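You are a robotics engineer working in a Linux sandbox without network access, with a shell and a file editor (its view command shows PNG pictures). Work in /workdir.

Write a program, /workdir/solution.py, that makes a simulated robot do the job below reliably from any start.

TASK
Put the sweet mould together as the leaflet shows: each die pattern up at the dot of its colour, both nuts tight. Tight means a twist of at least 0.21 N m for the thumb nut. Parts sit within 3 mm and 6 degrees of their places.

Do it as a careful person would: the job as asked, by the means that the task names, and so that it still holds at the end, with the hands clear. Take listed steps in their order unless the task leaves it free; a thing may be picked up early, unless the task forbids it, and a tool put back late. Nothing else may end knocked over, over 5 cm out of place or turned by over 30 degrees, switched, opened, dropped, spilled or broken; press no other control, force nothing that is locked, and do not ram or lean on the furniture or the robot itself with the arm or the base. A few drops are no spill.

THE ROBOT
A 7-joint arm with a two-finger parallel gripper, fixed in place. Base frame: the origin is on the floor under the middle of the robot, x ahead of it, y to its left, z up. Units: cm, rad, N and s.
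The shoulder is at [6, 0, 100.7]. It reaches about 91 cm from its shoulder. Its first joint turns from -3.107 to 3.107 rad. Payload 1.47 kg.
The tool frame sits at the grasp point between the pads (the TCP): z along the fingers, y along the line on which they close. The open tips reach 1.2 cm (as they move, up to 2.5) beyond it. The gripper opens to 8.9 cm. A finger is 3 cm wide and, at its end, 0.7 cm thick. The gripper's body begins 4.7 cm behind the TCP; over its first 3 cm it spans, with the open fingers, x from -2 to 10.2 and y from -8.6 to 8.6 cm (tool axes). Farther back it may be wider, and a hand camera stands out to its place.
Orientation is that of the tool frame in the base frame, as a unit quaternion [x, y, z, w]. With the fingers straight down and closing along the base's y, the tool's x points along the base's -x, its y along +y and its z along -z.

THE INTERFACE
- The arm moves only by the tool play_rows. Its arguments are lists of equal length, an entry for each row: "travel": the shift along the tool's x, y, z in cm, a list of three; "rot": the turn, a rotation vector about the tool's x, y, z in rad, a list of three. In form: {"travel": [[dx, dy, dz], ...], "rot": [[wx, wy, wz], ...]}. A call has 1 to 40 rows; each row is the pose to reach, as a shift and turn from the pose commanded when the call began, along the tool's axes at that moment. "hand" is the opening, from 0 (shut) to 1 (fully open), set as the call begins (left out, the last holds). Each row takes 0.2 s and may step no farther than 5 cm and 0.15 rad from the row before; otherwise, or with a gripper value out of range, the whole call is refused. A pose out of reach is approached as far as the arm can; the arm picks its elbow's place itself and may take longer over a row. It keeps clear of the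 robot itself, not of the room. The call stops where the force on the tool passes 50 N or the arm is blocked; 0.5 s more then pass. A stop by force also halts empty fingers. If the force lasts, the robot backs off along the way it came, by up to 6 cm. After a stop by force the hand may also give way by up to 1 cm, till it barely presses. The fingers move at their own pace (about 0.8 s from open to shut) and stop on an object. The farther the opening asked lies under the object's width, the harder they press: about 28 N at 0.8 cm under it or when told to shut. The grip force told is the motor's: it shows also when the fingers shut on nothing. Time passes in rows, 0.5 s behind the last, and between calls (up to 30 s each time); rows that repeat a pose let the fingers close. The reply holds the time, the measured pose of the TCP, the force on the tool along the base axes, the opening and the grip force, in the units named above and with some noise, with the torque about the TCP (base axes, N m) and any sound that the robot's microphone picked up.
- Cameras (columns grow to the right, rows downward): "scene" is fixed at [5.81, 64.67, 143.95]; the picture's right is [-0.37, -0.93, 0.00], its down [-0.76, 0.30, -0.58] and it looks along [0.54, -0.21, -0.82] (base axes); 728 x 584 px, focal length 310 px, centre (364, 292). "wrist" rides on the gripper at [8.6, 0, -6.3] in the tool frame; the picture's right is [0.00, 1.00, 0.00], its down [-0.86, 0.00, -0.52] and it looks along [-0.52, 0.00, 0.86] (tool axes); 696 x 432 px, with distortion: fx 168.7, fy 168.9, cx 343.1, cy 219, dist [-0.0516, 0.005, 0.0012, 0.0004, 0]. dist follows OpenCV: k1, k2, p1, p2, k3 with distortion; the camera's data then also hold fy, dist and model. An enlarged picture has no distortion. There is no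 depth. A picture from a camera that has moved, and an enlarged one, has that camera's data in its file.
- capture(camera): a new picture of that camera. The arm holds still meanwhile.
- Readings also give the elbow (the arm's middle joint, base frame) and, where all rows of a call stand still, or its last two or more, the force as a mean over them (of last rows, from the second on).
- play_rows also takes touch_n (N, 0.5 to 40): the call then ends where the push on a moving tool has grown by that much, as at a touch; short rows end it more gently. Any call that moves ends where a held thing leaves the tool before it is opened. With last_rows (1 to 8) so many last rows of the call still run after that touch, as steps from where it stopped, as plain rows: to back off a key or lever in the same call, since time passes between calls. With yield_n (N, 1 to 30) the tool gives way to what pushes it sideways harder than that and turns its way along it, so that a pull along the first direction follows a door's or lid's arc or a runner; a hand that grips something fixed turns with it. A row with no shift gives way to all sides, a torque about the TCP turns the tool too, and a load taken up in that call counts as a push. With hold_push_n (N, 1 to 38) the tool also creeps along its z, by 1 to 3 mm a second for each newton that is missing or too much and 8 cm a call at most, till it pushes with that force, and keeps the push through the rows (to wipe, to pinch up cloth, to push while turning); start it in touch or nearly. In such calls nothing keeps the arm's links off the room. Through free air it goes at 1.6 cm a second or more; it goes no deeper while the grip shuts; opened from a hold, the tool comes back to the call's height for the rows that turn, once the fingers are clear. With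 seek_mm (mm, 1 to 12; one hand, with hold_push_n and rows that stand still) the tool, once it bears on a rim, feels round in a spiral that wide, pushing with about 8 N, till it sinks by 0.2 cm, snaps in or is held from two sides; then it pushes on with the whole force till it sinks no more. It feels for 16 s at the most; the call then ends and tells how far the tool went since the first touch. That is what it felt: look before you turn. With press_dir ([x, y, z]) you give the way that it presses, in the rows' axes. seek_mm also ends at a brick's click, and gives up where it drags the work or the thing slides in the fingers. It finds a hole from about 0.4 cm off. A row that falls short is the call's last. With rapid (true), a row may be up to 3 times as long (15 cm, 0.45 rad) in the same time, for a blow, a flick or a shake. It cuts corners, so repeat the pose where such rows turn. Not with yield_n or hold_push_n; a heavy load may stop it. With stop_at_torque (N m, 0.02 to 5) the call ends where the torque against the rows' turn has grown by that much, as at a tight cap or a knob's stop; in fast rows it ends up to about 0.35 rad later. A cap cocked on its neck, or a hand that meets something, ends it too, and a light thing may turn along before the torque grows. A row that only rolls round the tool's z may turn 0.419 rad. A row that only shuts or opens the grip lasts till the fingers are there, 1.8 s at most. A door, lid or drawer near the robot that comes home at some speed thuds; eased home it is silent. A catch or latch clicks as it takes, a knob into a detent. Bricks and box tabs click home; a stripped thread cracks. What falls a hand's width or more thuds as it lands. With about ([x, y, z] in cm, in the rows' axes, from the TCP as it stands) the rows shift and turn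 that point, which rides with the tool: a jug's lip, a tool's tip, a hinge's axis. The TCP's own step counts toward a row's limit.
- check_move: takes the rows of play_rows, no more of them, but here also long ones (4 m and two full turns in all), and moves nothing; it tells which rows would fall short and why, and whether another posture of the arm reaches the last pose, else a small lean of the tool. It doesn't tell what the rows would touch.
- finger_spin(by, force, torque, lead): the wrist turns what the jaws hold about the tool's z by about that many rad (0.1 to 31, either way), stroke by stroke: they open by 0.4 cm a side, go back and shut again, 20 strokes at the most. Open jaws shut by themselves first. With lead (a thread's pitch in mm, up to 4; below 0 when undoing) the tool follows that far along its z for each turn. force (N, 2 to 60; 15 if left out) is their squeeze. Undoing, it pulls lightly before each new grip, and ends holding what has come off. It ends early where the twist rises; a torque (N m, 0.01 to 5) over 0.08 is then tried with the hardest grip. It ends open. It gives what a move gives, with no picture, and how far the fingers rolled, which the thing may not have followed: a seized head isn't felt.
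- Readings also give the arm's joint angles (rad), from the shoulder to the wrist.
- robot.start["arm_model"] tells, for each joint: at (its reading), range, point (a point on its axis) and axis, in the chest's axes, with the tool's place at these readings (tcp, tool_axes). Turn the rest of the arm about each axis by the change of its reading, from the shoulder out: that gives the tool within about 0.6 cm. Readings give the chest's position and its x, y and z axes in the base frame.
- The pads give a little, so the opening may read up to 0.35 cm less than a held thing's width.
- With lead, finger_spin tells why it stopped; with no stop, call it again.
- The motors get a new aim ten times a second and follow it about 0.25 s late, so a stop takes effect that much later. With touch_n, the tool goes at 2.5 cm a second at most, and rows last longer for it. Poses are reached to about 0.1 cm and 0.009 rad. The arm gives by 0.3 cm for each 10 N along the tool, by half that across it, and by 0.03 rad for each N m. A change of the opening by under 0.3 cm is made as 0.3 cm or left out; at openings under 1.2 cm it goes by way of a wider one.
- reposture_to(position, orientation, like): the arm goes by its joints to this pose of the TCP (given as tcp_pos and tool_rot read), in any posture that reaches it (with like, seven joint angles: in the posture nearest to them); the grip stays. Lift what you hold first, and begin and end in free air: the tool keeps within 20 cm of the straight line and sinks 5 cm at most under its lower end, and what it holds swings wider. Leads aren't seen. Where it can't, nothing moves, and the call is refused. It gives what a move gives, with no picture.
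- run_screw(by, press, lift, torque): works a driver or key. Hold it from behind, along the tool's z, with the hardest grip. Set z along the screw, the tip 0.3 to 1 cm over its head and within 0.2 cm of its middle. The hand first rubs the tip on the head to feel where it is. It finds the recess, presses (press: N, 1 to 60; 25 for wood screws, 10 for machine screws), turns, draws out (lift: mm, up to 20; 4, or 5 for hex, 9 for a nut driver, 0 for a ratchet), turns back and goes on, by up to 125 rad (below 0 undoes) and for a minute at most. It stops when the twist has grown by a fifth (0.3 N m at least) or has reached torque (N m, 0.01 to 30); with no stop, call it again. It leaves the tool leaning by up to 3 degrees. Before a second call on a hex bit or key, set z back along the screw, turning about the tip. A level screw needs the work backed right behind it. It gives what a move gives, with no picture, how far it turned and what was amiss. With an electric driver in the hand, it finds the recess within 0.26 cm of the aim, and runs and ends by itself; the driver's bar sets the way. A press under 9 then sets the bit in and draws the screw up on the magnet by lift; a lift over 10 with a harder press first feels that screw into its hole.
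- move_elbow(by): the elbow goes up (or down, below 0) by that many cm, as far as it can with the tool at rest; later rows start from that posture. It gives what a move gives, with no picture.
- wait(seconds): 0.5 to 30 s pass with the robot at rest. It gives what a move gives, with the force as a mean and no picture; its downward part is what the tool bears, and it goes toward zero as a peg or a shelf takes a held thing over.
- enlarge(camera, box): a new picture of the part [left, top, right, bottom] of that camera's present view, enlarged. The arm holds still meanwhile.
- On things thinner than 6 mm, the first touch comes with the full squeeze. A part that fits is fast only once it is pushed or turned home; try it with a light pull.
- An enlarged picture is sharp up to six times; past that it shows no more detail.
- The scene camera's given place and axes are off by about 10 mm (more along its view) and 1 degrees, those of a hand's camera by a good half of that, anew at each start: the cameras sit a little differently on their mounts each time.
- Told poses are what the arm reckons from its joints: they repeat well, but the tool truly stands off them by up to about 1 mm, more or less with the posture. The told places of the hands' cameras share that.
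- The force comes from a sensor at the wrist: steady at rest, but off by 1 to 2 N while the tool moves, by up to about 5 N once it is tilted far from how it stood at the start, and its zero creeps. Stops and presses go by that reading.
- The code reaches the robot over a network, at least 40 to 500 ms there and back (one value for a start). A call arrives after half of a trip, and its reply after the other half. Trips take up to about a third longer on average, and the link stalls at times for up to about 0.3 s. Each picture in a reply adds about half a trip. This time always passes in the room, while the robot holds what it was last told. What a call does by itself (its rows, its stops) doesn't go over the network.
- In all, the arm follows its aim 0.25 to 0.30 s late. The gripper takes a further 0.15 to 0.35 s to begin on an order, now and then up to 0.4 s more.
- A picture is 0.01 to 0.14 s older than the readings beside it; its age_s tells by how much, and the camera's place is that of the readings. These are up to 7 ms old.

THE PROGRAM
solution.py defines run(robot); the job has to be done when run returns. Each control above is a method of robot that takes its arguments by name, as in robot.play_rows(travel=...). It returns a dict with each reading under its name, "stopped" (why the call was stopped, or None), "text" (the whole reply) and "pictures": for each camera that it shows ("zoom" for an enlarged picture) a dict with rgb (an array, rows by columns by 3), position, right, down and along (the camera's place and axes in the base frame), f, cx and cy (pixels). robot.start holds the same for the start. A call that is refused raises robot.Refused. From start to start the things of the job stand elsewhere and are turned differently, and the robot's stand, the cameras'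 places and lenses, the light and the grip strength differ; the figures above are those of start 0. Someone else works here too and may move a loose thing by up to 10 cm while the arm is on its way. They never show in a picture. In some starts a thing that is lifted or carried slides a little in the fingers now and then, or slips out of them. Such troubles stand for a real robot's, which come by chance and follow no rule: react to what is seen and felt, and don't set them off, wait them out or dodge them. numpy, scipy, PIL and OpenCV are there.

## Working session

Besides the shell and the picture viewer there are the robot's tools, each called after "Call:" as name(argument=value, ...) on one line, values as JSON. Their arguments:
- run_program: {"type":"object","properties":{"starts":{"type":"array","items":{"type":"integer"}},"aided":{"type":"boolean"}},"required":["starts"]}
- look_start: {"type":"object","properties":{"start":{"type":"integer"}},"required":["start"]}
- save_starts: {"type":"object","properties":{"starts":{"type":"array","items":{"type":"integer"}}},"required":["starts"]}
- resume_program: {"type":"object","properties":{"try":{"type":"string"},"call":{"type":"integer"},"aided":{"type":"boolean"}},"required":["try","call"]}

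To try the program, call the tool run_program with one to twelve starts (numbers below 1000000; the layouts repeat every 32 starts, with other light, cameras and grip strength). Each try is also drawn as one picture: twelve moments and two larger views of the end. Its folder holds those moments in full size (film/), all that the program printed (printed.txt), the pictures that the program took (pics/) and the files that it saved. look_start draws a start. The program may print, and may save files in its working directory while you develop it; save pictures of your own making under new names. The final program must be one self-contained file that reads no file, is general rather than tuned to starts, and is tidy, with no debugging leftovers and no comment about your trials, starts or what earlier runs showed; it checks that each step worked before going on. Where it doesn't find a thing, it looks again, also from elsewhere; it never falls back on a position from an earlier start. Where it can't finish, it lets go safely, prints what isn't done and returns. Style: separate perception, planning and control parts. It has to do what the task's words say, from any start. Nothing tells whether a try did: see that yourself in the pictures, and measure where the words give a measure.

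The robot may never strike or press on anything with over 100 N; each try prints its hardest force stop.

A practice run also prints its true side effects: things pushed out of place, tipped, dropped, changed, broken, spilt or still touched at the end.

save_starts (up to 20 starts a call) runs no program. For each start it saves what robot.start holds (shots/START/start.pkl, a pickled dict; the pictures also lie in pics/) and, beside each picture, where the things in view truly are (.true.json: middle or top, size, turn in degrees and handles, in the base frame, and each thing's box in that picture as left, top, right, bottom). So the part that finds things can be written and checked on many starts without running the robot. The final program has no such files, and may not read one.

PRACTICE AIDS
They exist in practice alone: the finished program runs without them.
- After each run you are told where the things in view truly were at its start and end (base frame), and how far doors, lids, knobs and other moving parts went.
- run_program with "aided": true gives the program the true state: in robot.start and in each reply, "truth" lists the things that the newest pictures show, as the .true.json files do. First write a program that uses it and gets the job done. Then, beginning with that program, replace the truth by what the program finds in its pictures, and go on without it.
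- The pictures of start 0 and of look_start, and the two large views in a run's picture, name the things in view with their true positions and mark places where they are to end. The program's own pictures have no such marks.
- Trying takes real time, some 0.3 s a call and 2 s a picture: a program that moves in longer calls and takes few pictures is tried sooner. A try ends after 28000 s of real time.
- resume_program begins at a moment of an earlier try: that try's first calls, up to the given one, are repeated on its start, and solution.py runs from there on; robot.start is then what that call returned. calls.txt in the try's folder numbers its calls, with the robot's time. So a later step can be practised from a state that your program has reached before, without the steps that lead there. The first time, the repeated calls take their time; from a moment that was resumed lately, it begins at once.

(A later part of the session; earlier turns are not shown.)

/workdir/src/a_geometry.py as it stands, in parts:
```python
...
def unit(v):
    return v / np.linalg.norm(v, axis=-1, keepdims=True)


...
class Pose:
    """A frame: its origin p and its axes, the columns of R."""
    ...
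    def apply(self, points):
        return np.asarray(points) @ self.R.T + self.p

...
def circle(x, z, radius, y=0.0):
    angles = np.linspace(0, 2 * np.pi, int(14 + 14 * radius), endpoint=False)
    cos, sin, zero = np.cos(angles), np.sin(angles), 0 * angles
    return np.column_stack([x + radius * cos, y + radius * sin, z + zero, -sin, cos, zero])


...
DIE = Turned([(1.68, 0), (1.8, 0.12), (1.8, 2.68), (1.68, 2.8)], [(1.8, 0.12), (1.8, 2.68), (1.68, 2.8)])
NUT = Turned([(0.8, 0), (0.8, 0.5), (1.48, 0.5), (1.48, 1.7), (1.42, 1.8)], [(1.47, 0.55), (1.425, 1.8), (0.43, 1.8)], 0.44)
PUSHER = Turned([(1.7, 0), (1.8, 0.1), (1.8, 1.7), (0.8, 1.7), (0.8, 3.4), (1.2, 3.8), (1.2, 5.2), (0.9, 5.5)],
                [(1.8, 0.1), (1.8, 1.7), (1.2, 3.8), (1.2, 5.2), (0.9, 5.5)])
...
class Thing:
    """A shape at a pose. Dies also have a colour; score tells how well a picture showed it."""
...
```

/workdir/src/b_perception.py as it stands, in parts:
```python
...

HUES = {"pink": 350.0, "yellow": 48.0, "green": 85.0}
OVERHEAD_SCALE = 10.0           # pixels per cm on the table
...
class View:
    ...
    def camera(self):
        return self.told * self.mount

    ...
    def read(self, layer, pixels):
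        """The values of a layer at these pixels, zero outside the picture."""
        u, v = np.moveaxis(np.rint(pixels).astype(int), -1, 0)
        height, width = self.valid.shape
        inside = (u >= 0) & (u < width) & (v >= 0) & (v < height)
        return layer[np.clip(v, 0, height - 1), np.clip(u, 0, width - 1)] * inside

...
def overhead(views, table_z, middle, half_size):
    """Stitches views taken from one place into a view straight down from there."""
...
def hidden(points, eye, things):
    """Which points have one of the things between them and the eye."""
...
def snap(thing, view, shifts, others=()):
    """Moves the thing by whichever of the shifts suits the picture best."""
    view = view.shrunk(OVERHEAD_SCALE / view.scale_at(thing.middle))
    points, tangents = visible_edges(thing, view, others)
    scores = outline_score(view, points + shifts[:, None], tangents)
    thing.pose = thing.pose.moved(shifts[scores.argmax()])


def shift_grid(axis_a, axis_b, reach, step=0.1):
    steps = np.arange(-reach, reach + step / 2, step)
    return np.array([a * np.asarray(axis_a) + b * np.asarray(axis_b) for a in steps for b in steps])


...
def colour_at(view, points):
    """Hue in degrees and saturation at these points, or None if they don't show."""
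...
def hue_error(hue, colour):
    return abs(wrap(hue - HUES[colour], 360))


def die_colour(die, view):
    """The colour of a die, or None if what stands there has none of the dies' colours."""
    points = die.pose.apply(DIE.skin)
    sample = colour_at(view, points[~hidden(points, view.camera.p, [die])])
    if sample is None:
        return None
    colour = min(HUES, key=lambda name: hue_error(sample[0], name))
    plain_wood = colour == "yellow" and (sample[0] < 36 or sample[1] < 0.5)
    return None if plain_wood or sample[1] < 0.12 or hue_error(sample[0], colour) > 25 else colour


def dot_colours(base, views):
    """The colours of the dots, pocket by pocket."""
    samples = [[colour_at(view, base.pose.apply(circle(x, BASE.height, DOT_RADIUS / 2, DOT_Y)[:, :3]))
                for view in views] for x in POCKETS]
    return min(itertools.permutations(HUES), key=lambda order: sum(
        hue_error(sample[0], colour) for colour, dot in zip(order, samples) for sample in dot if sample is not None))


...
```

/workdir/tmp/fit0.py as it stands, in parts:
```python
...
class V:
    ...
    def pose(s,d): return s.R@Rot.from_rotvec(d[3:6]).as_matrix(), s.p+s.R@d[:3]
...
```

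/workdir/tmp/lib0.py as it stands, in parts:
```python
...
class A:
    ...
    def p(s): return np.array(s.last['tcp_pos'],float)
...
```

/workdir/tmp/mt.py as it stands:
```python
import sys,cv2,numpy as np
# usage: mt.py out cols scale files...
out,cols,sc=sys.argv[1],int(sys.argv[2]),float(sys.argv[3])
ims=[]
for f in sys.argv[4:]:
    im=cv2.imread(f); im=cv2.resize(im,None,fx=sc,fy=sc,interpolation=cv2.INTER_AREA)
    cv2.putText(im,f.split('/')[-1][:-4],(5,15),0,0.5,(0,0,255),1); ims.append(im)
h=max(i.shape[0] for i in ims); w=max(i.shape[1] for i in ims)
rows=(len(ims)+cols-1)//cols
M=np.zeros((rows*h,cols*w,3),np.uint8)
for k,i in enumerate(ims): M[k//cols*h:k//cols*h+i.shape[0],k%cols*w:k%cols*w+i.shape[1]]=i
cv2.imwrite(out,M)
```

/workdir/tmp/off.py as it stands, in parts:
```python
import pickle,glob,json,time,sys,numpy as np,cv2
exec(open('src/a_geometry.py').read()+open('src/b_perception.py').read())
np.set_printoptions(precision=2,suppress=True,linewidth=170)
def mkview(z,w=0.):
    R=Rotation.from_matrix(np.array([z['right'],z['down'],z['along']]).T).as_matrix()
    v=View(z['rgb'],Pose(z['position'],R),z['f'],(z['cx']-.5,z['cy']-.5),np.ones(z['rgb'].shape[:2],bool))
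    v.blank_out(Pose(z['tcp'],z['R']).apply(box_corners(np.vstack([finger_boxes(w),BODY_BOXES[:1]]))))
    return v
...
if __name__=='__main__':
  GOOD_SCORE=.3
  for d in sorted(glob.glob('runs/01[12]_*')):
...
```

View /workdir/start0/pics/000_scene.png

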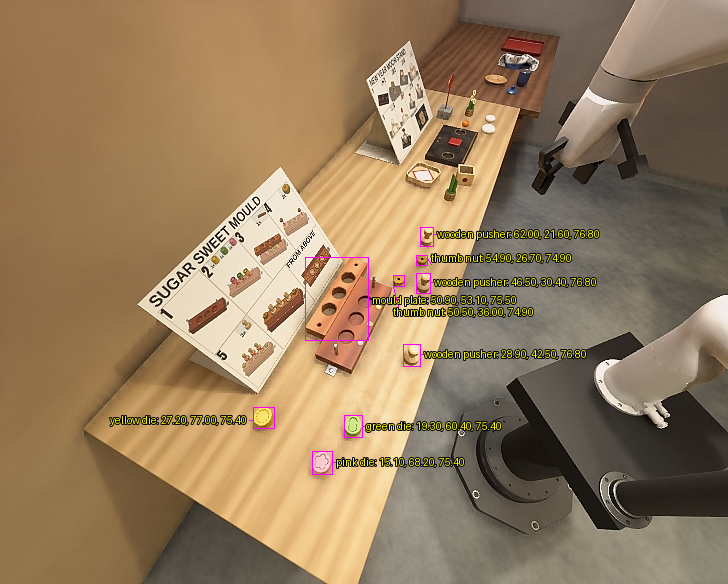

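View /workdir/tmp/top_1_1.png

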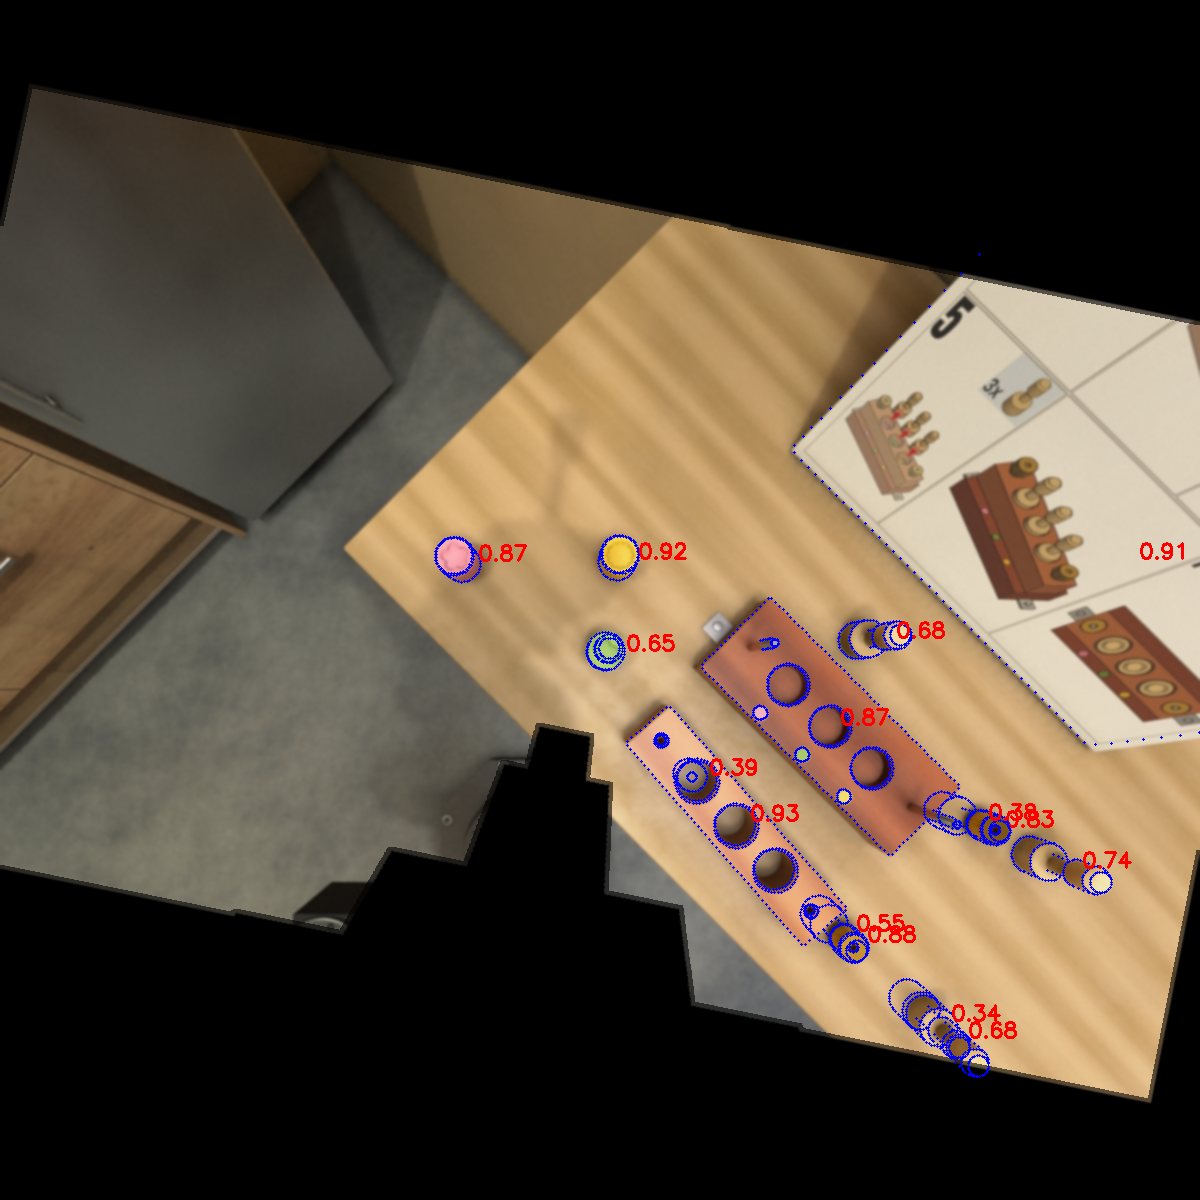

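```bash
cd /workdir; cat shots/1/pics/000_scene.true.json | python3 -c "
import json,sys
d=json.load(sys.stdin)
for t in d['things']: print(t)
print({k:v for k,v in d.items() if k!='things'})"; python3 -c "
import pickle
s=pickle.load(open('shots/1/start.pkl','rb'))
for k,v in s.items():
    if k!='pictures': print(k,':',v)
"; ls pics | head -50
```

```text
{'name': 'pink die', 'centre': [3.6, 56.7, 75.4], 'size': [3.6, 3.6, 2.8], 'yaw': 26.0, 'tilt': 0, 'foot_top_z': [74.0, 76.8], 'box': [490, 316, 514, 339]}
{'name': 'green die', 'centre': [17.8, 47.9, 75.4], 'size': [3.6, 3.6, 2.8], 'yaw': 139.0, 'tilt': 0, 'foot_top_z': [74.0, 76.8], 'box': [403, 321, 424, 344]}
{'name': 'yellow die', 'centre': [19.1, 56.8, 75.4], 'size': [3.6, 3.6, 2.8], 'yaw': -150.0, 'tilt': 0, 'foot_top_z': [74.0, 76.8], 'box': [429, 362, 453, 387]}
{'name': 'mould plate', 'centre': [29.9, 31.6, 75.5], 'size': [25.0, 5.4, 3.0], 'yaw': -49.0, 'tilt': 0, 'foot_top_z': [74.0, 77.0], 'box': [250, 278, 378, 332]}
{'name': 'wooden pusher', 'centre': [43.0, 49.0, 76.8], 'size': [3.6, 3.6, 5.5], 'yaw': 16.0, 'tilt': 0, 'foot_top_z': [74.0, 79.5], 'box': [285, 406, 310, 433]}
{'name': 'wooden pusher', 'centre': [60.2, 27.7, 76.8], 'size': [3.6, 3.6, 5.5], 'yaw': 120.0, 'tilt': 0, 'foot_top_z': [74.0, 79.5], 'box': [134, 360, 170, 387]}
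{'name': 'wooden pusher', 'centre': [49.8, 11.8, 76.8], 'size': [3.6, 3.6, 5.5], 'yaw': 123.0, 'tilt': 0, 'foot_top_z': [74.0, 79.5], 'box': [171, 271, 198, 296]}
{'name': 'thumb nut', 'centre': [41.5, 19.5, 74.9], 'size': [3.0, 3.0, 1.8], 'yaw': -1.0, 'tilt': 0, 'foot_top_z': [74.0, 75.8], 'box': [229, 285, 246, 300]}
{'name': 'thumb nut', 'centre': [55.0, 30.8, 74.9], 'size': [3.0, 3.0, 1.8], 'yaw': 52.0, 'tilt': 0, 'foot_top_z': [74.0, 75.8], 'box': [180, 363, 200, 381]}
{'name': 'mould leaflet', 'centre': [57.9, 59.8, 87.3], 'size': [42.0, 19.3, 26.5], 'yaw': -45.0, 'tilt': 0, 'foot_top_z': [74.0, 100.5], 'box': [0, 449, 406, 584]}
{'time_s': 0.0}
stopped : None
text : t: 0.0
tcp_pos: [29.77, 36.54, 102.81]
tool_rot: [0.0, 1.0, 0.0, 0.0]
ft_force: [0.0, 0.0, 0.0]
wrist_torque: [0.0, 0.0, 0.0]
width: 8.88
finger_force: 0.1
joint angles: [0.981, -0.143, 0.014, 2.021, 0.002, 1.264, -2.149]
elbow: [6.51, 0.91, 130.4]
chest position: [-0.01, -0.0, 100.72]
chest axes: [[1.0, 0.0, 0.0], [0.0, 1.0, 0.0], [0.0, 0.0, 1.0]]
t : 0.0
tcp_pos : [29.77, 36.54, 102.81]
tool_rot : [0.0, 1.0, 0.0, 0.0]
ft_force : [0.0, 0.0, 0.0]
wrist_torque : [0.0, 0.0, 0.0]
width : 8.88
finger_force : 0.1
joint angles : [0.981, -0.143, 0.014, 2.021, 0.002, 1.264, -2.149]
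elbow : [6.51, 0.91, 130.4]
chest position : [-0.01, -0.0, 100.72]
chest axes : [[1.0, 0.0, 0.0], [0.0, 1.0, 0.0], [0.0, 0.0, 1.0]]
arm_model : {'at': [0.98035, -0.14312, 0.01326, 2.02092, 0.00175, 1.26379, -2.1485], 'range': [[-3.05433, 3.05433], [-2.02458, 2.05949], [-3.05433, 3.05433], [-0.05236, 3.15905], [-3.05433, 3.05433], [-1.65806, 3.10669], [-3.05433, 3.05433]], 'point': [[6.0, 0.0, 0.0], [6.0, 0.0, 0.0], [3.67, -3.47, 29.0], [6.51, 0.88, 29.75], [25.61, 30.2, 26.78], [25.61, 30.2, 26.78], [29.77, 36.56, 17.08]], 'axis': [[0.0, 0.0, 1.0], [-0.8307, 0.5568, 0.0], [-0.0794, -0.1185, 0.9898], [-0.8379, 0.5459, -0.0019], [0.5208, 0.7984, -0.3023], [-0.8376, 0.5463, -0.0003], [0.0002, -0.0002, -1.0]], 'slides': [False, False, False, False, False, False, False], 'tcp': [29.77, 36.56, 2.1], 'tool_axes': [[-1.0, 0.0003, -0.0002], [0.0003, 1.0, -0.0002], [0.0002, -0.0002, -1.0]]}
```

```bash
cd /workdir; cat > tmp/hue.py <<'E'
import sys; sys.path.insert(0,'tmp')
from off import *
for d in sorted(glob.glob('runs/01[12]_*')):
    s=int(d.split('start')[1]); S=pickle.load(open(d+'/shots.pkl','rb')); T=json.load(open(f'shots/{s}/pics/000_scene.true.json'))['things']
    k=1; vs=[mkview(z) for z in S[4*k:4*k+4]]; c=vs[0].camera.p
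    top=overhead(vs,74,c+8*unit(c*[1,1,0]),60); out=''
    for t in T:
        if 'die' in t['name'] or 'nut' in t['name'] or 'pusher' in t['name']:
            sh=DIE if 'die' in t['name'] else NUT if 'nut' in t['name'] else PUSHER
            th=Thing(sh,Pose([*t['centre'][:2],74])); snap(th,top,shift_grid([1,0,0],[0,1,0],1.2))
            pts=th.pose.apply(circle(0,sh.height,sh.radii[-1]*.7)[:,:3]); a=colour_at(top,pts)
            if sh is DIE:
                pts=th.pose.apply(DIE.skin); b=colour_at(top,pts[~hidden(pts,top.camera.p,[th])])
                out+=' %s %s %s'%(t['name'][:2],a,b)
            else: out+=' %s %s'%(t['name'][:2],a)
    print(s,out, 'table',colour_at(top,np.array([[*c[:2]+12*unit(c[:2])+[i,j],74] for i in range(5) for j in range(5)])))
E
python3 tmp/hue.py
```

```text
0  pi [354.91   0.33] [16.09  0.47] gr [81.7  0.6] [66.57  0.56] ye [47.89  0.8 ] [41.24  0.76] wo [59.73  0.18] wo [59.65  0.13] wo [59.98  0.22] th [40.01  0.78] th [39.58  0.77] table [39.34  0.42]
1  pi [353.21   0.38] [13.7   0.45] gr [81.59  0.5 ] [65.28  0.42] ye [46.15  0.77] [40.34  0.68] wo [41.86  0.34] wo [45.61  0.28] wo [44.7   0.33] th [39.51  0.76] th [35.76  0.82] table [37.11  0.48]
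10  pi [357.82   0.4 ] [15.62  0.53] gr [76.3  0.6] [53.41  0.54] ye [45.39  0.77] [37.54  0.75] wo [50.18  0.29] wo [48.14  0.31] wo [47.52  0.34] th [39.27  0.79] th None table [34.87  0.48]
12  pi [356.47   0.43] [10.95  0.51] gr [76.67  0.65] [54.55  0.58] ye [43.04  0.89] [36.24  0.76] wo None wo [37.9   0.44] wo [36.59  0.5 ] th [37.06  0.83] th [37.53  0.82] table [34.31  0.5 ]
13  pi [353.48   0.36] [10.89  0.46] gr [79.41  0.6 ] [67.04  0.58] ye [46.29  0.81] [40.05  0.8 ] wo [43.25  0.33] wo [47.85  0.29] wo None th [35.11  0.91] th [34.28  0.92] table [40.86  0.47]
14  pi [358.37   0.36] [12.21  0.51] gr [73.88  0.63] [51.74  0.6 ] ye [45.49  0.83] [35.85  0.75] wo [50.04  0.37] wo None wo [50.45  0.38] th [35.97  0.83] th None table [32.79  0.5 ]
2  pi [352.5    0.39] [12.44  0.46] gr [81.89  0.61] [62.45  0.54] ye [45.39  0.87] [39.96  0.77] wo None wo [45.78  0.34] wo [41.83  0.4 ] th [40.56  0.88] th None table [36.77  0.44]
3  pi [357.26   0.42] [9.09 0.5 ] gr [76.48  0.61] [58.97  0.59] ye [42.6   0.88] [38.33  0.82] wo [37.86  0.44] wo [39.23  0.43] wo None th [37.23  0.79] th [33.36  0.91] table [34.62  0.5 ]
4  pi [355.02   0.4 ] [13.14  0.49] gr [81.15  0.63] [57.41  0.56] ye [45.73  0.89] [40.69  0.83] wo None wo [42.05  0.38] wo None th [38.05  0.84] th None table [30.83  0.46]
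5  pi [359.64   0.4 ] [14.69  0.51] gr [74.86  0.56] [62.59  0.52] ye [43.54  0.79] [37.93  0.74] wo [44.87  0.34] wo [41.94  0.38] wo [39.51  0.44] th [37.75  0.8 ] th [36.26  0.81] table [36.46  0.59]
6  pi [0.02 0.39] [13.08  0.49] gr [75.5   0.47] [56.91  0.52] ye [45.54  0.69] [41.14  0.64] wo None wo [51.16  0.29] wo None th [39.24  0.79] th None table [33.89  0.5 ]
7  pi [353.81   0.36] [13.47  0.36] gr [82.17  0.58] [66.73  0.58] ye [46.15  0.85] [41.31  0.75] wo [53.05  0.28] wo None wo [47.08  0.36] th [40.44  0.78] th [40.29  0.78] table [37.36  0.44]
8  pi [358.96   0.38] [9.91 0.46] gr [70.14  0.52] [49.12  0.51] ye [51.08  0.75] [34.91  0.78] wo [59.28  0.3 ] wo [60.1   0.19] wo [58.97  0.33] th [51.64  0.64] th [35.77  0.8 ] table [36.83  0.46]
```

```bash
cd /workdir; python3 - <<'E'
import pickle,glob
for d in ['runs/002_start0','runs/003_start0','runs/004_start1']:
    import os
    print(d,os.listdir(d),os.listdir(d+'/pics')[:40])
E
ls pics start0 start0/pics shots
```

```text
runs/002_start0 ['film', 'calls.txt', 'solution.py', 'printed.txt', 'pics', 'film.png'] ['004_zoom.png', '000_scene.png', '003_zoom.json', '002_zoom.json', '000_wrist.json', '000_scene.json', '000_wrist.png', '001_zoom.png', '001_zoom.json', '004_zoom.json', '003_zoom.png', '002_zoom.png']
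runs/003_start0 ['film', 'calls.txt', 'solution.py', 'printed.txt', 'pics', 'film.png'] ['007_zoom.json', '012_zoom.json', '016_wrist.json', '032_wrist.json', '033_zoom.png', '000_scene.png', '021_wrist.json', '000_wrist.json', '000_scene.json', '012_zoom.png', '032_wrist.png', '007_zoom.png', '027_wrist.json', '014_zoom.json', '033_zoom.json', '014_zoom.png', '000_wrist.png', '019_wrist.png', '006_wrist.png', '027_wrist.png', '006_wrist.json', '021_wrist.png', '019_wrist.json', '016_wrist.png', '011_wrist.png', '011_wrist.json']
runs/004_start1 ['log.txt', 'film', 'calls.txt', 'solution.py', 'printed.txt', 'shots.pkl', 'pics', 'film.png'] ['075_zoom.png', '080_zoom.png', '031_zoom.json', '070_zoom.json', '064_zoom.json', '083_zoom.png', '052_zoom.json', '070_zoom.png', '000_scene.png', '081_zoom.json', '044_zoom.png', '003_zoom.json', '082_zoom.json', '036_zoom.json', '065_zoom.json', '074_zoom.json', '052_zoom.png', '043_zoom.json', '002_zoom.json', '000_wrist.json', '000_scene.json', '048_zoom.json', '055_zoom.json', '045_zoom.png', '038_zoom.json', '065_zoom.png', '039_zoom.json', '029_zoom.png', '069_zoom.json', '036_zoom.png', '044_zoom.json', '064_zoom.png', '056_zoom.png', '083_zoom.json', '046_zoom.json', '000_wrist.png', '035_zoom.png', '081_zoom.png', '079_zoom.png', '069_zoom.png']
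pics:

shots:
0
1
10
11
12
13
14
15
2
3
4
5
6
7
8
9

start0:
pics

start0/pics:
000_scene.json
000_scene.png
000_wrist.json
000_wrist.png
```

```bash
cd /workdir; cat runs/012_start1/log.txt | head -12 | cut -c1-260; python3 - <<'E'
import pickle,json,numpy as np
S=pickle.load(open('runs/004_start1/shots.pkl','rb'))
print({k:v for k,v in S[0].items() if k!='rgb'}); print(set(s['rgb'].shape for s in S))
for s in range(16):
    st=pickle.load(open(f'shots/{s}/start.pkl','rb')); w=st['pictures']['wrist']
    R=np.diag([-1,1,-1]); 
    T=json.load(open(f'shots/{s}/pics/000_scene.true.json'))['things']
    print(s,np.round(R@(np.array(w['position'])-st['tcp_pos']),2),np.round(R@w['along'],3),w['f'],w['cx'],w['cy'],st['tool_rot'],st['tcp_pos'],round(st['joint angles'][6],2),sorted([(round(np.hypot(t['centre'][0]-6,t['centre'][1])),t['name'][-5:]) for t in T if 'leaf' not in t['name']])[-3:])
print({k:v for k,v in w.items() if k!='rgb'})
E
```

```text
 t 1.5 p [29.76, 36.54, 104.02] F [0.3, -0.3, 0.1]  T [0.05, 0.05, 0.01] w 0.0 g 16.4 | []
(array([ 0.018,  0.004, -0.07 ]), array([-0.001,  0.003,  0.003])) [0.546, -0.625, 0.403, 2.552, 0.428, 0.668, -0.323] None
387.4 [-0.003 -0.005 -1.   ] 636.4 461.6
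403.9 [-0.004 -0.004 -1.   ] 641.9 131.8
388.4 [-0.003 -0.004 -1.   ] 50.7 461.7
404.5 [-0.003 -0.004 -1.   ] 44.6 131.8
(array([-0.053, -0.023,  0.   ]), array([-0.002, -0.001, -0.001])) [0.812, -0.66, 0.504, 2.543, 0.527, 0.702, -0.387] None
387.4 [ 0.001 -0.005 -1.   ] 636.4 461.6
403.9 [-0.    -0.005 -1.   ] 641.9 131.8
388.4 [-0.001 -0.005 -1.   ] 50.7 461.7
404.5 [-0.001 -0.005 -1.   ] 44.6 131.8
(array([0.046, 0.017, 0.05 ]), array([ 0.003,  0.003, -0.001])) [0.206, -0.595, 0.244, 2.56, 0.258, 0.632, -0.188] None
{'position': array([ 28.93,  42.05, 106.36]), 'right': array([0.7087, 0.7055, 0.0025]), 'down': array([ 0.6037, -0.6084,  0.5151]), 'along': array([ 0.365 , -0.3636, -0.857 ]), 'f': 370.0, 'cx': 268.9, 'cy': 389.2, 'age_s': 0.025, 'tag': 'base1', 'tcp': array([ 35.06,  36.03, 100.03]), 'R': array([[-0.70490511,  0.7093008 , -0.00107866],
       [ 0.7092968 ,  0.70490511,  0.0026156 ],
       [ 0.0026156 ,  0.00107866, -0.999996  ]])}
{(434, 696, 3)}
0 [ 8.5  -0.06 -6.33] [-0.515  0.001  0.857] 168.7 343.1 219.0 [0.0, 1.0, 0.0, 0.0] [39.75, 11.22, 108.34] -2.35 [(69, 'k die'), (70, 'plate'), (80, 'w die')]
1 [ 8.69 -0.05 -6.3 ] [-0.518 -0.001  0.856] 168.7 343.1 219.0 [0.0, 1.0, 0.0, 0.0] [29.77, 36.54, 102.81] -2.15 [(58, 'w die'), (61, 'usher'), (61, 'usher')]
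2 [ 8.66 -0.07 -6.31] [-0.517 -0.001  0.856] 168.7 343.1 219.0 [-0.001, 1.0, 0.0, 0.0] [43.64, -15.35, 108.61] 2.68 [(63, 'n die'), (69, 'k die'), (70, 'w die')]
3 [ 8.5   0.04 -6.33] [-0.519 -0.001  0.855] 168.7 343.1 219.0 [0.0, 1.0, 0.0, 0.0] [34.57, 38.08, 103.49] -2.21 [(61, 'usher'), (66, 'usher'), (75, 'w die')]
4 [ 8.53  0.   -6.28] [-0.517 -0.     0.856] 168.7 343.1 219.0 [0.0, 1.0, 0.0, 0.0] [44.35, 29.77, 103.76] -2.48 [(65, 'usher'), (68, 'k die'), (80, 'w die')]
5 [ 8.71  0.1  -6.3 ] [-0.517 -0.001  0.856] 168.7 343.1 219.0 [0.0, 1.0, -0.001, 0.0] [42.31, 21.48, 109.49] -2.55 [(63, 'usher'), (65, 'k die'), (67, 'usher')]
6 [ 8.56 -0.09 -6.28] [-0.52  -0.002  0.854] 168.7 343.1 219.0 [0.001, 1.0, 0.0, 0.001] [37.59, 38.0, 111.25] -2.26 [(52, 'w die'), (55, 'usher'), (58, 'plate')]
7 [ 8.73  0.02 -6.28] [-0.518 -0.     0.855] 168.7 343.1 219.0 [-0.001, 1.0, -0.001, 0.0] [37.91, 13.51, 103.8] -2.38 [(59, 'usher'), (67, 'w die'), (70, 'usher')]
8 [ 8.53  0.07 -6.33] [-0.515  0.     0.857] 168.7 343.1 219.0 [0.001, 1.0, 0.0, -0.001] [11.49, 40.6, 100.97] -1.71 [(66, 'usher'), (69, 'usher'), (70, 'w die')]
9 [ 8.7   0.02 -6.3 ] [-0.518 -0.002  0.855] 168.7 343.1 219.0 [0.0, 1.0, 0.0, 0.0] [39.44, 17.81, 111.55] -2.46 [(64, 'k die'), (68, 'usher'), (74, 'w die')]
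10 [ 8.7   0.05 -6.33] [-0.518 -0.001  0.856] 168.7 343.1 219.0 [0.0, 1.0, 0.0, 0.0] [11.06, 43.23, 101.69] -1.69 [(62, 'usher'), (66, 'k die'), (67, 'w die')]
11 [ 8.61 -0.08 -6.34] [-0.515 -0.002  0.857] 168.7 343.1 219.0 [0.0, 1.0, -0.002, 0.0] [44.9, 11.41, 102.08] -2.68 [(62, 'w die'), (67, 'n die'), (72, 'k die')]
12 [ 8.73  0.03 -6.28] [-0.52   0.003  0.854] 168.7 343.1 219.0 [0.0, 1.0, 0.001, 0.002] [38.69, -12.02, 111.5] 2.24 [(69, 'k die'), (69, 'usher'), (72, 'n die')]
13 [ 8.67  0.05 -6.31] [-0.519  0.002  0.855] 168.7 343.1 219.0 [-0.001, 1.0, 0.001, 0.001] [18.59, 49.6, 102.28] -1.82 [(66, 'usher'), (68, 'w die'), (74, 'usher')]
14 [ 8.58  0.09 -6.32] [-0.518  0.     0.856] 168.7 343.1 219.0 [0.0, 1.0, 0.0, 0.0] [29.73, 41.11, 110.92] -2.09 [(65, 'n die'), (70, 'usher'), (70, 'w die')]
15 [ 8.62  0.11 -6.3 ] [-0.516  0.001  0.856] 168.7 343.1 219.0 [0.0, 1.0, 0.0, 0.0] [41.69, 33.33, 103.68] -2.39 [(56, 'w die'), (63, 'usher'), (65, 'usher')]
{'position': array([ 33.07,  33.44, 109.98]), 'right': array([-1.2e-03,  1.0e+00,  2.0e-04]), 'down': array([0.8563, 0.001 , 0.5164]), 'along': array([ 5.164e-01,  8.000e-04, -8.563e-01]), 'f': 168.7, 'cx': 343.1, 'cy': 219.0, 'fy': 168.9, 'dist': array([-0.0516,  0.005 ,  0.0012,  0.0004,  0.    ]), 'model': 'radial', 'age_s': 0.035}
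```

```bash
cd /workdir; cat > tmp/lay.py <<'E'
import json,numpy as np,cv2
im=np.full((4*300,4*500,3),255,np.uint8)
for s in range(16):
    T=json.load(open(f'shots/{s}/pics/000_scene.true.json'))['things']
    L=[t for t in T if 'mould leaflet' in t['name']][0]; a=np.radians(L['yaw']); R=np.array([[np.cos(a),np.sin(a)],[-np.sin(a),np.cos(a)]])
    o=np.array([s%4*500+250,s//4*300+285]); f=lambda p: tuple((o+R@(np.array(p[:2])-[6,0])*[3.2,-3.2]).astype(int).tolist())
    cv2.circle(im,f([6,0]),int(71*3.2),(200,200,200),1); cv2.putText(im,str(s),tuple((o+[-240,-250]).tolist()),0,.8,(0,0,0),2)
    for t in T:
        n=t['name']; c=(0,0,255) if 'die' in n else (0,160,0) if 'nut' in n else (255,0,0) if 'pusher' in n else (0,0,0)
        if t['size'][0]>8:
            b=np.radians(t['yaw']); u=np.array([np.cos(b),np.sin(b)])*t['size'][0]/2; v=np.array([-np.sin(b),np.cos(b)])*t['size'][1]/2; p=np.array(t['centre'][:2])
            cv2.polylines(im,[np.array([f(p+u+v),f(p+u-v),f(p-u-v),f(p-u+v)])],True,c,1)
        else: cv2.circle(im,f(t['centre']),int(t['size'][0]*1.6),c,-1)
    P=[t for t in T if 'plate' in t['name']]
    if P: print(s,np.round(R@(np.array(P[0]['centre'][:2])-[6,0]),1),P[0]['yaw']-L['yaw'],np.round(R@(np.array(L['centre'][:2])-[6,0]),1))
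cv2.imwrite('tmp/a.png',im)
E
python3 tmp/lay.py
```

```text
Traceback (most recent call last):
  File "/workdir/tmp/lay.py", line 5, in <module>
    L=[t for t in T if 'mould leaflet' in t['name']][0]; a=np.radians(L['yaw']); R=np.array([[np.cos(a),np.sin(a)],[-np.sin(a),np.cos(a)]])
      ~~~~~~~~~~~~~~~~~~~~~~~~~~~~~~~~~~~~~~~~~~~~~~^^^
IndexError: list index out of range
```

View /workdir/tmp/a.png

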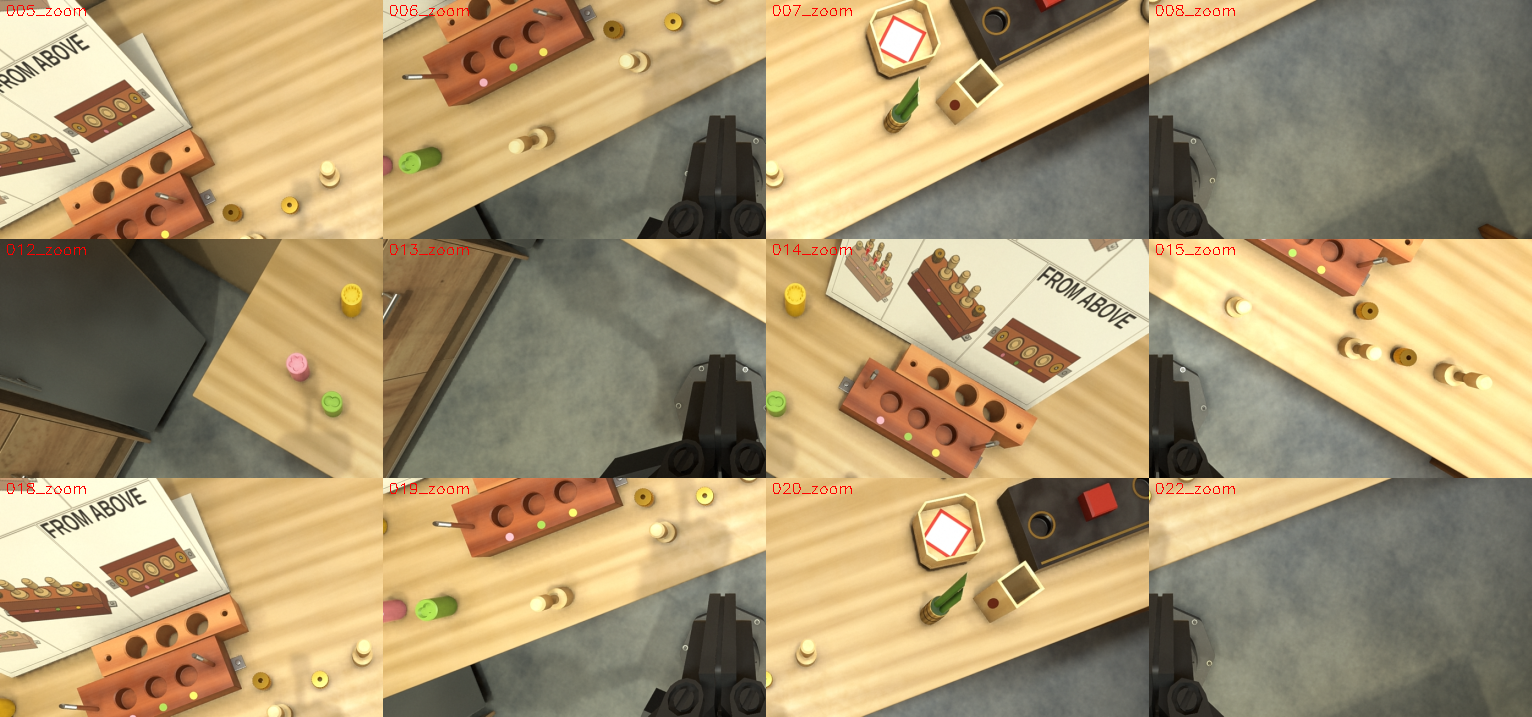

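```bash
cd /workdir; python3 - <<'E'
s=open('tmp/lay.py').read()
s=s.replace("L=[t for t in T if 'mould leaflet' in t['name']][0];","T+=[t for t in json.load(open(f'shots/{s}/pics/000_wrist.true.json'))['things'] if t['centre'] not in [x['centre'] for x in T]]\n    L=([t for t in T if 'leaflet' in t['name']]+[t for t in T if 'plate' in t['name']])[0];")
open('tmp/lay.py','w').write(s)
E
python3 tmp/lay.py
```

```text
0 [-5.8 69.3] 0.0 [-5.8 69.3]
1 [-5.4 39.2] -4.0 [-5.6 79. ]
2 [-30.9  35.2] 0.0 [-30.9  35.2]
3 [-24.4  34.7] 6.0 [-20.4  77.3]
4 [ 33.7 -37.5] 0.0 [ 33.7 -37.5]
5 [12.1 42.5] 0.0 [12.1 42.5]
6 [ 13.6 -56.3] 0.0 [ 13.6 -56.3]
7 [-3.5 37.4] 0.0 [-3.5 37.4]
8 [-5.4 47.2] 0.0 [-5.4 47.2]
9 [-2.1 46. ] 0.0 [-2.1 46. ]
10 [-8.  39.2] 0.0 [-8.  39.2]
11 [-30.5  26.4] 0.0 [-30.5  26.4]
12 [  1.7 -43.9] 0.0 [  1.7 -43.9]
13 [-8.7 46.1] 0.0 [-8.7 46.1]
14 [-23.4  38.3] 12.0 [-41.2  66.6]
15 [ 7.4 35.6] 175.0 [ 5.9 66.6]
```

View /workdir/tmp/a.png

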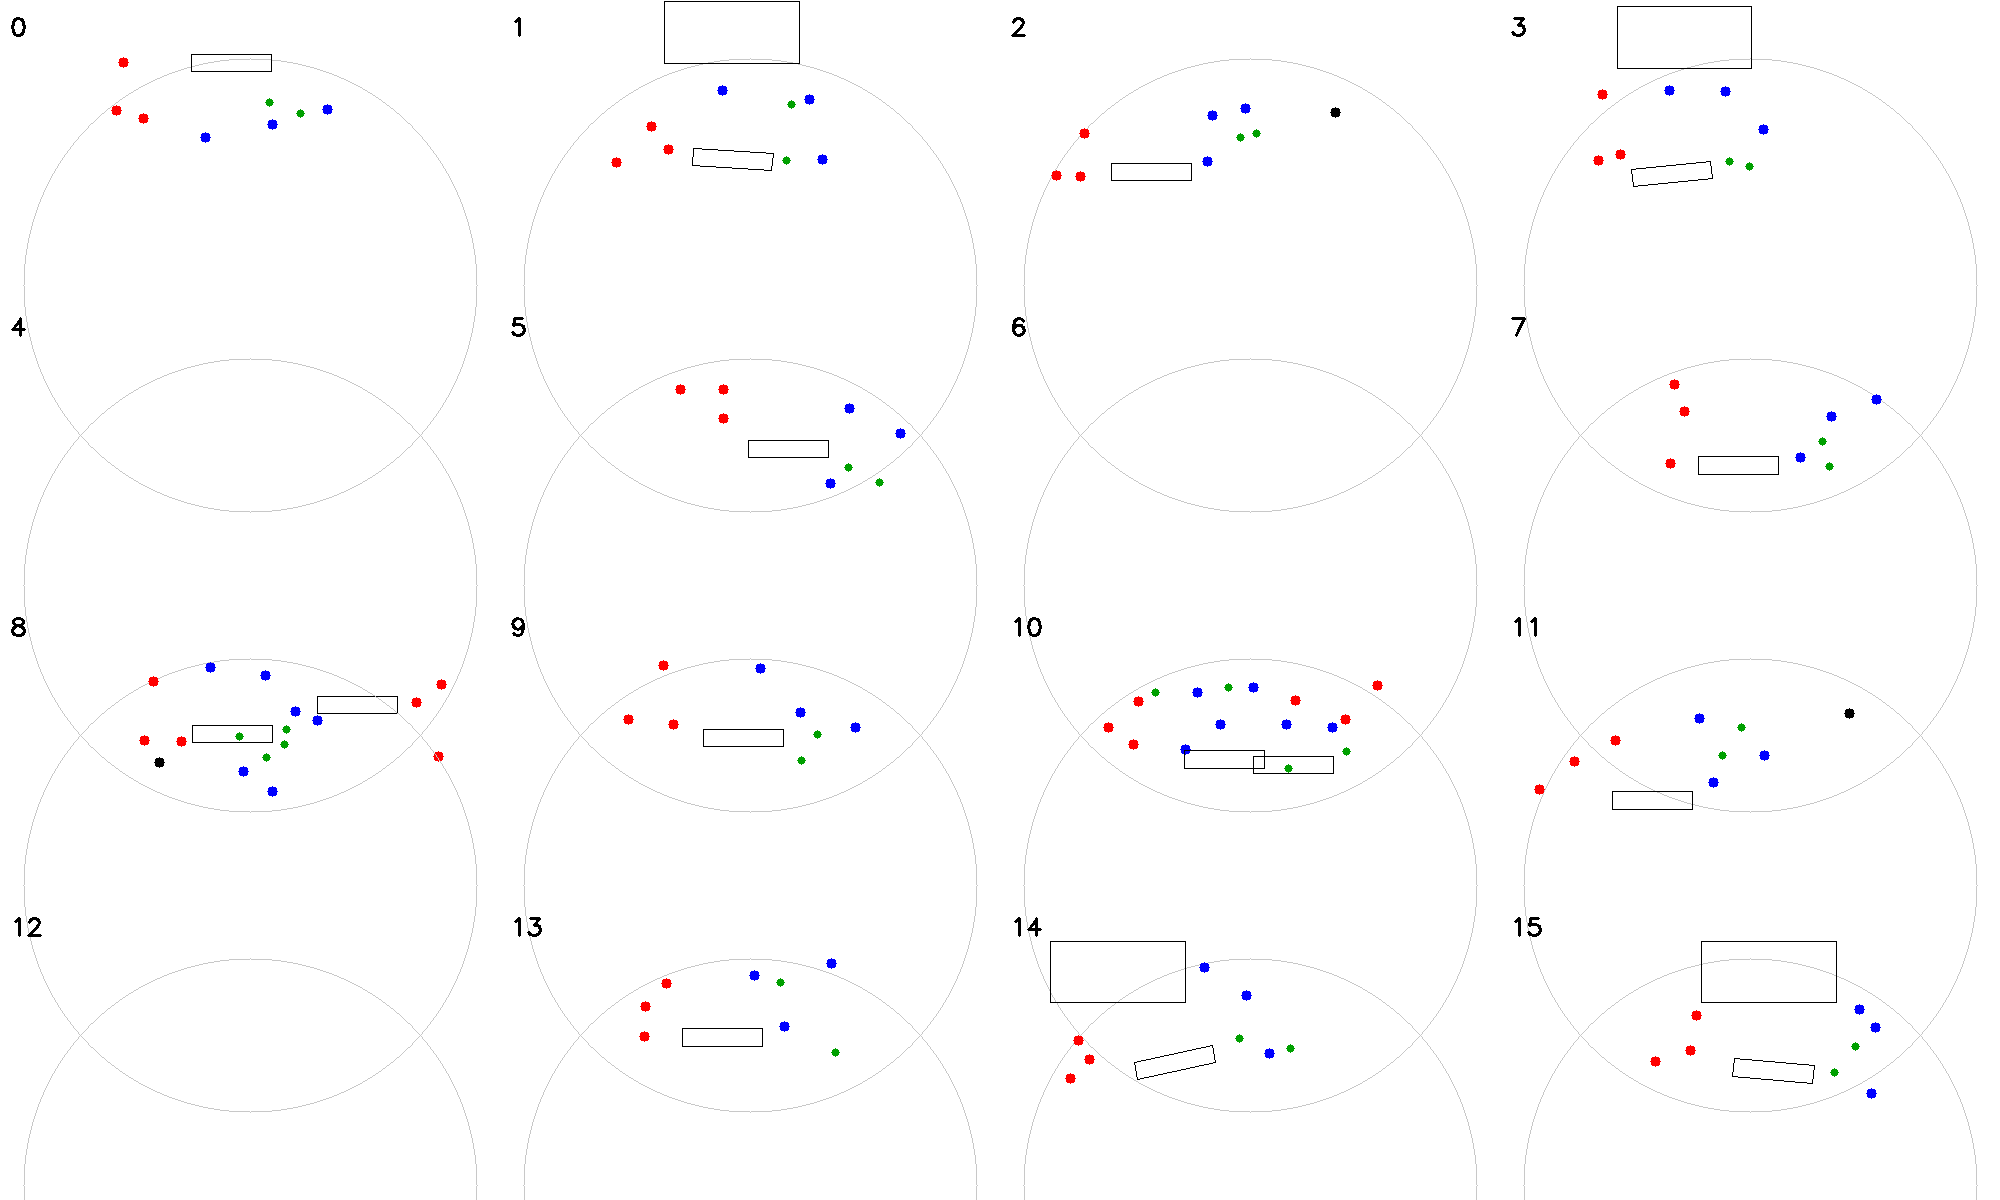

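```bash
cd /workdir; python3 - <<'E'
s=open('src/b_perception.py').read()
a=s.index('def die_colour'); b=s.index('def dot_colours')
s=s[:a]+'''def die_colour(die, view):
    """The colour of a die's top, or None if what stands there has none of the dies' colours."""
    sample = colour_at(view, die.pose.apply(circle(0, DIE.height, 1.1)[:, :3]))
    if sample is None:
        return None
    colour = min(HUES, key=lambda name: hue_error(sample[0], name))
    plain_wood = colour == "yellow" and sample[1] < 0.55
    return None if plain_wood or sample[1] < 0.15 or hue_error(sample[0], colour) > 25 else colour


'''+s[b:]
s=s.replace('HUES = {"pink": 350.0, "yellow": 48.0, "green": 85.0}','HUES = {"pink": 356.0, "yellow": 45.0, "green": 79.0}')
open('src/b_perception.py','w').write(s)
E
sed -i 's/GOOD_SCORE=.3/GOOD_SCORE=.45/' tmp/off.py; python3 tmp/off.py
```

```text
0 0 b0.85 z75.0 pgy l0.96  nu0.93 nu0.89 di0.88 !!di0.79 pu0.71 !!di0.70 pu0.67 pu0.67 !!di0.60 !!di0.51 pl0.89 | miss pi,ye 6s
0 1 b0.88 z74.3 pgy l0.83  nu0.89 di0.88 nu0.87 di0.86 di0.86 !!di0.74 pu0.71 pu0.69 pu0.56 !!di0.46 !!di0.45 pl0.93 | miss  5s
0 2 b0.85 z74.9 pgy l0.95  nu0.92 nu0.91 di0.86 pu0.71 pu0.69 pu0.68 !!di0.67 !!di0.60 !!di0.54 !!di0.53 pl0.89 | miss pi,ye 4s
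1 0 b0.81 z73.6 pgy l0.85  nu0.92 di0.91 di0.87 di0.87 nu0.86 pu0.75 pu0.72 pu0.70 !!di0.52 !!nu0.48 !!pu0.45 pl0.90 | miss  4s
1 1 b0.87 z73.7 pgy l0.91  di0.92 nu0.88 di0.87 di0.86 nu0.83 pu0.74 pu0.68 pu0.68 !!di0.64 !!di0.58 !!di0.50 pl0.93 | miss  6s
1 2 b0.83 z73.3 pgy l0.88  nu0.93 di0.87 di0.87 di0.83 pu0.74 !!di0.70 pu0.67 !!di0.66 pu0.57 !!di0.47 !!nu0.46 pl0.92 | miss th 4s
10 0 b0.88 z73.8 pgy l0.93  di0.92 di0.90 di0.89 nu0.89 pu0.79 pu0.78 pu0.73 !!di0.53 !!nu0.46 pl0.92 | miss th 5s
10 1 b0.89 z73.8 pgy l0.93  di0.92 di0.90 di0.89 nu0.88 pu0.78 pu0.75 pu0.71 !!di0.53 pl0.92 | miss th 5s
10 2 b0.84 z73.0 pgy l0.97  di0.88 nu0.85 di0.85 di0.82 pu0.71 pu0.66 pu0.65 !!di0.63 !!di0.56 pl0.92 | miss th 5s
12 0 b0.80 z74.1 pgy l0.95  nu0.93 nu0.92 di0.84 pu0.74 !!di0.74 pu0.72 !!di0.68 !!di0.64 pu0.56 !!nu0.46 pl0.93 | miss pi,gr 5s
12 1 b0.88 z73.3 pgy l0.88  di0.93 di0.87 di0.86 nu0.85 nu0.85 pu0.75 pu0.73 pu0.73 !!nu0.48 !!di0.47 pl0.94 | miss  5s
12 2 b0.83 z73.9 pgy l0.87  nu0.94 nu0.91 di0.89 pu0.73 pu0.73 !!di0.70 !!di0.67 pu0.66 !!di0.48 pl0.93 | miss pi,gr 5s
13 0 b0.86 z75.0 pgy l0.93  di0.89 di0.89 di0.87 nu0.83 nu0.81 pu0.72 pu0.72 !!di0.63 !!di0.51 !!nu0.46 pl0.93 | miss wo 5s
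13 1 b0.87 z75.0 pgy l0.95  di0.89 di0.89 di0.87 nu0.82 pu0.75 pu0.72 !!di0.67 !!pu0.53 pl0.93 | miss wo,th 5s
13 2 b0.86 z74.0 pgy l0.91  nu0.87 di0.86 di0.86 nu0.83 di0.80 !!di0.72 pu0.71 pu0.70 pu0.68 !!di0.63 !!di0.50 !!di0.48 pl0.90 | miss  5s
14 0 b0.84 z74.4 pgy l0.85  nu0.90 di0.88 di0.88 nu0.87 di0.84 pu0.74 pu0.73 !!di0.68 pu0.67 !!di0.47 pl0.91 | miss  5s
14 1 b0.88 z74.6 pgy l0.84  di0.89 di0.88 di0.88 nu0.86 pu0.77 pu0.75 !!di0.61 !!nu0.49 !!di0.48 pl0.91 | miss wo,th 5s
14 2 b0.84 z74.3 pgy l0.84  nu0.97 di0.88 nu0.86 di0.85 di0.85 pu0.76 pu0.75 pu0.68 !!di0.66 !!di0.57 !!di0.50 pl0.91 | miss  5s
2 0 b0.80 z73.4 pgy l0.90  nu0.98 nu0.91 !!di0.81 pu0.77 pu0.74 pu0.73 !!di0.61 !!di0.59 !!nu0.52 pl0.91 | miss pi,gr,ye 5s
2 1 b0.89 z75.0 pgy l0.99  di0.93 di0.90 di0.88 nu0.83 pu0.78 pu0.74 !!di0.59 !!di0.45 pl0.92 | miss wo,th 4s
2 2 b0.86 z73.9 pgy l0.78  di0.90 di0.89 nu0.89 nu0.89 di0.85 pu0.79 pu0.75 pu0.70 !!di0.58 !!di0.48 !!di0.47 pl0.93 | miss  5s
3 0 b0.85 z74.7 pgy l0.93  di0.91 di0.90 di0.86 nu0.85 pu0.78 pu0.78 !!di0.68 pu0.67 !!di0.55 !!di0.48 pl0.92 | miss th 5s
3 1 b0.89 z75.0 pgy l0.99  di0.92 nu0.90 di0.90 di0.89 pu0.81 pu0.81 !!di0.56 !!di0.51 !!di0.47 !!nu0.47 !!di0.47 !!nu0.45 pl0.94 | miss wo,th 5s
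3 2 b0.86 z74.7 pgy l0.92  di0.91 di0.91 nu0.87 di0.87 pu0.80 pu0.78 pu0.69 !!di0.67 !!di0.57 !!di0.46 pl0.92 | miss th 5s
4 0 b0.81 z73.6 pgy l0.85  nu0.96 nu0.93 di0.88 di0.88 di0.82 pu0.79 !!di0.77 pu0.72 !!di0.65 pu0.65 !!di0.63 !!di0.51 !!di0.47 pl0.91 | miss  5s
4 1 b0.89 z74.4 pgy l0.99  di0.89 di0.89 di0.89 nu0.84 pu0.73 !!di0.65 !!di0.62 !!di0.47 pl0.93 | miss wo,wo,th 5s
4 2 b0.86 z73.7 pgy l0.82  nu0.90 nu0.90 di0.90 di0.88 di0.85 pu0.73 pu0.72 pu0.66 !!di0.64 !!di0.64 !!di0.50 pl0.93 | miss  4s
5 0 b0.83 z74.8 pgy l0.89  nu0.97 di0.87 nu0.86 di0.84 di0.79 pu0.71 pu0.69 !!nu0.68 !!di0.64 !!di0.61 pl0.92 | miss wo 5s
5 1 b0.86 z74.4 pgy l0.91  di0.91 di0.87 nu0.86 di0.86 nu0.86 pu0.73 pu0.71 pu0.70 !!di0.66 pl0.93 | miss  4s
5 2 b0.82 z74.8 pgy l0.89  nu0.98 nu0.88 di0.87 di0.83 di0.79 pu0.69 pu0.68 !!nu0.63 !!di0.61 !!di0.58 pl0.92 | miss wo 4s
6 0 b0.88 z74.5 pgy l0.94  di0.94 di0.90 di0.87 pu0.77 !!di0.77 !!di0.70 !!di0.48 !!di0.47 pl0.92 | miss wo,wo,th,th 4s
6 1 b0.86 z74.6 pgy l0.88  di0.93 di0.88 nu0.88 di0.86 pu0.74 !!di0.73 !!di0.67 !!di0.48 pl0.93 | miss wo,wo,th 5s
6 2 b0.85 z74.5 pgy l0.87  nu0.92 di0.89 di0.86 di0.83 pu0.77 !!di0.69 !!di0.66 !!di0.66 pu0.63 pu0.52 pl0.89 | miss th 4s
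7 0 b0.85 z74.4 pgy l0.91  nu0.97 nu0.92 di0.88 di0.87 di0.83 pu0.75 pu0.70 !!di0.70 pu0.68 !!di0.64 !!di0.52 !!di0.46 pl0.92 | miss  5s
7 1 b0.87 z74.0 pgy l0.97  di0.97 di0.93 di0.89 nu0.84 nu0.83 pu0.79 pu0.78 !!di0.61 !!di0.53 !!di0.46 !!nu0.45 pl0.94 | miss wo 4s
7 2 b0.85 z74.4 pgy l0.91  di0.89 di0.87 nu0.85 di0.85 nu0.83 pu0.73 pu0.71 !!di0.69 pu0.63 !!di0.62 !!di0.50 pl0.93 | miss  4s
8 0 b0.87 z74.2 pgy l0.89  di0.91 di0.90 nu0.88 nu0.88 di0.85 pu0.73 pu0.70 pu0.69 !!di0.69 !!di0.61 !!di0.54 !!di0.45 pl0.93 | miss  4s
8 1 b0.88 z74.2 pgy l0.86  di0.90 di0.90 nu0.88 di0.86 nu0.85 pu0.72 pu0.70 pu0.69 !!di0.66 !!di0.57 pl0.92 | miss  5s
8 2 b0.86 z74.7 pgy l0.90  nu0.93 nu0.89 di0.84 di0.81 di0.80 pu0.69 !!di0.68 pu0.68 !!di0.66 pu0.63 !!nu0.52 pl0.92 | miss  5s
```

```bash
cd /workdir; python3 tmp/mt.py tmp/a.png 2 0.75 tmp/top_2_0.png tmp/top_5_0.png tmp/top_6_0.png tmp/top_13_1.png
```

```text
(no output)
```

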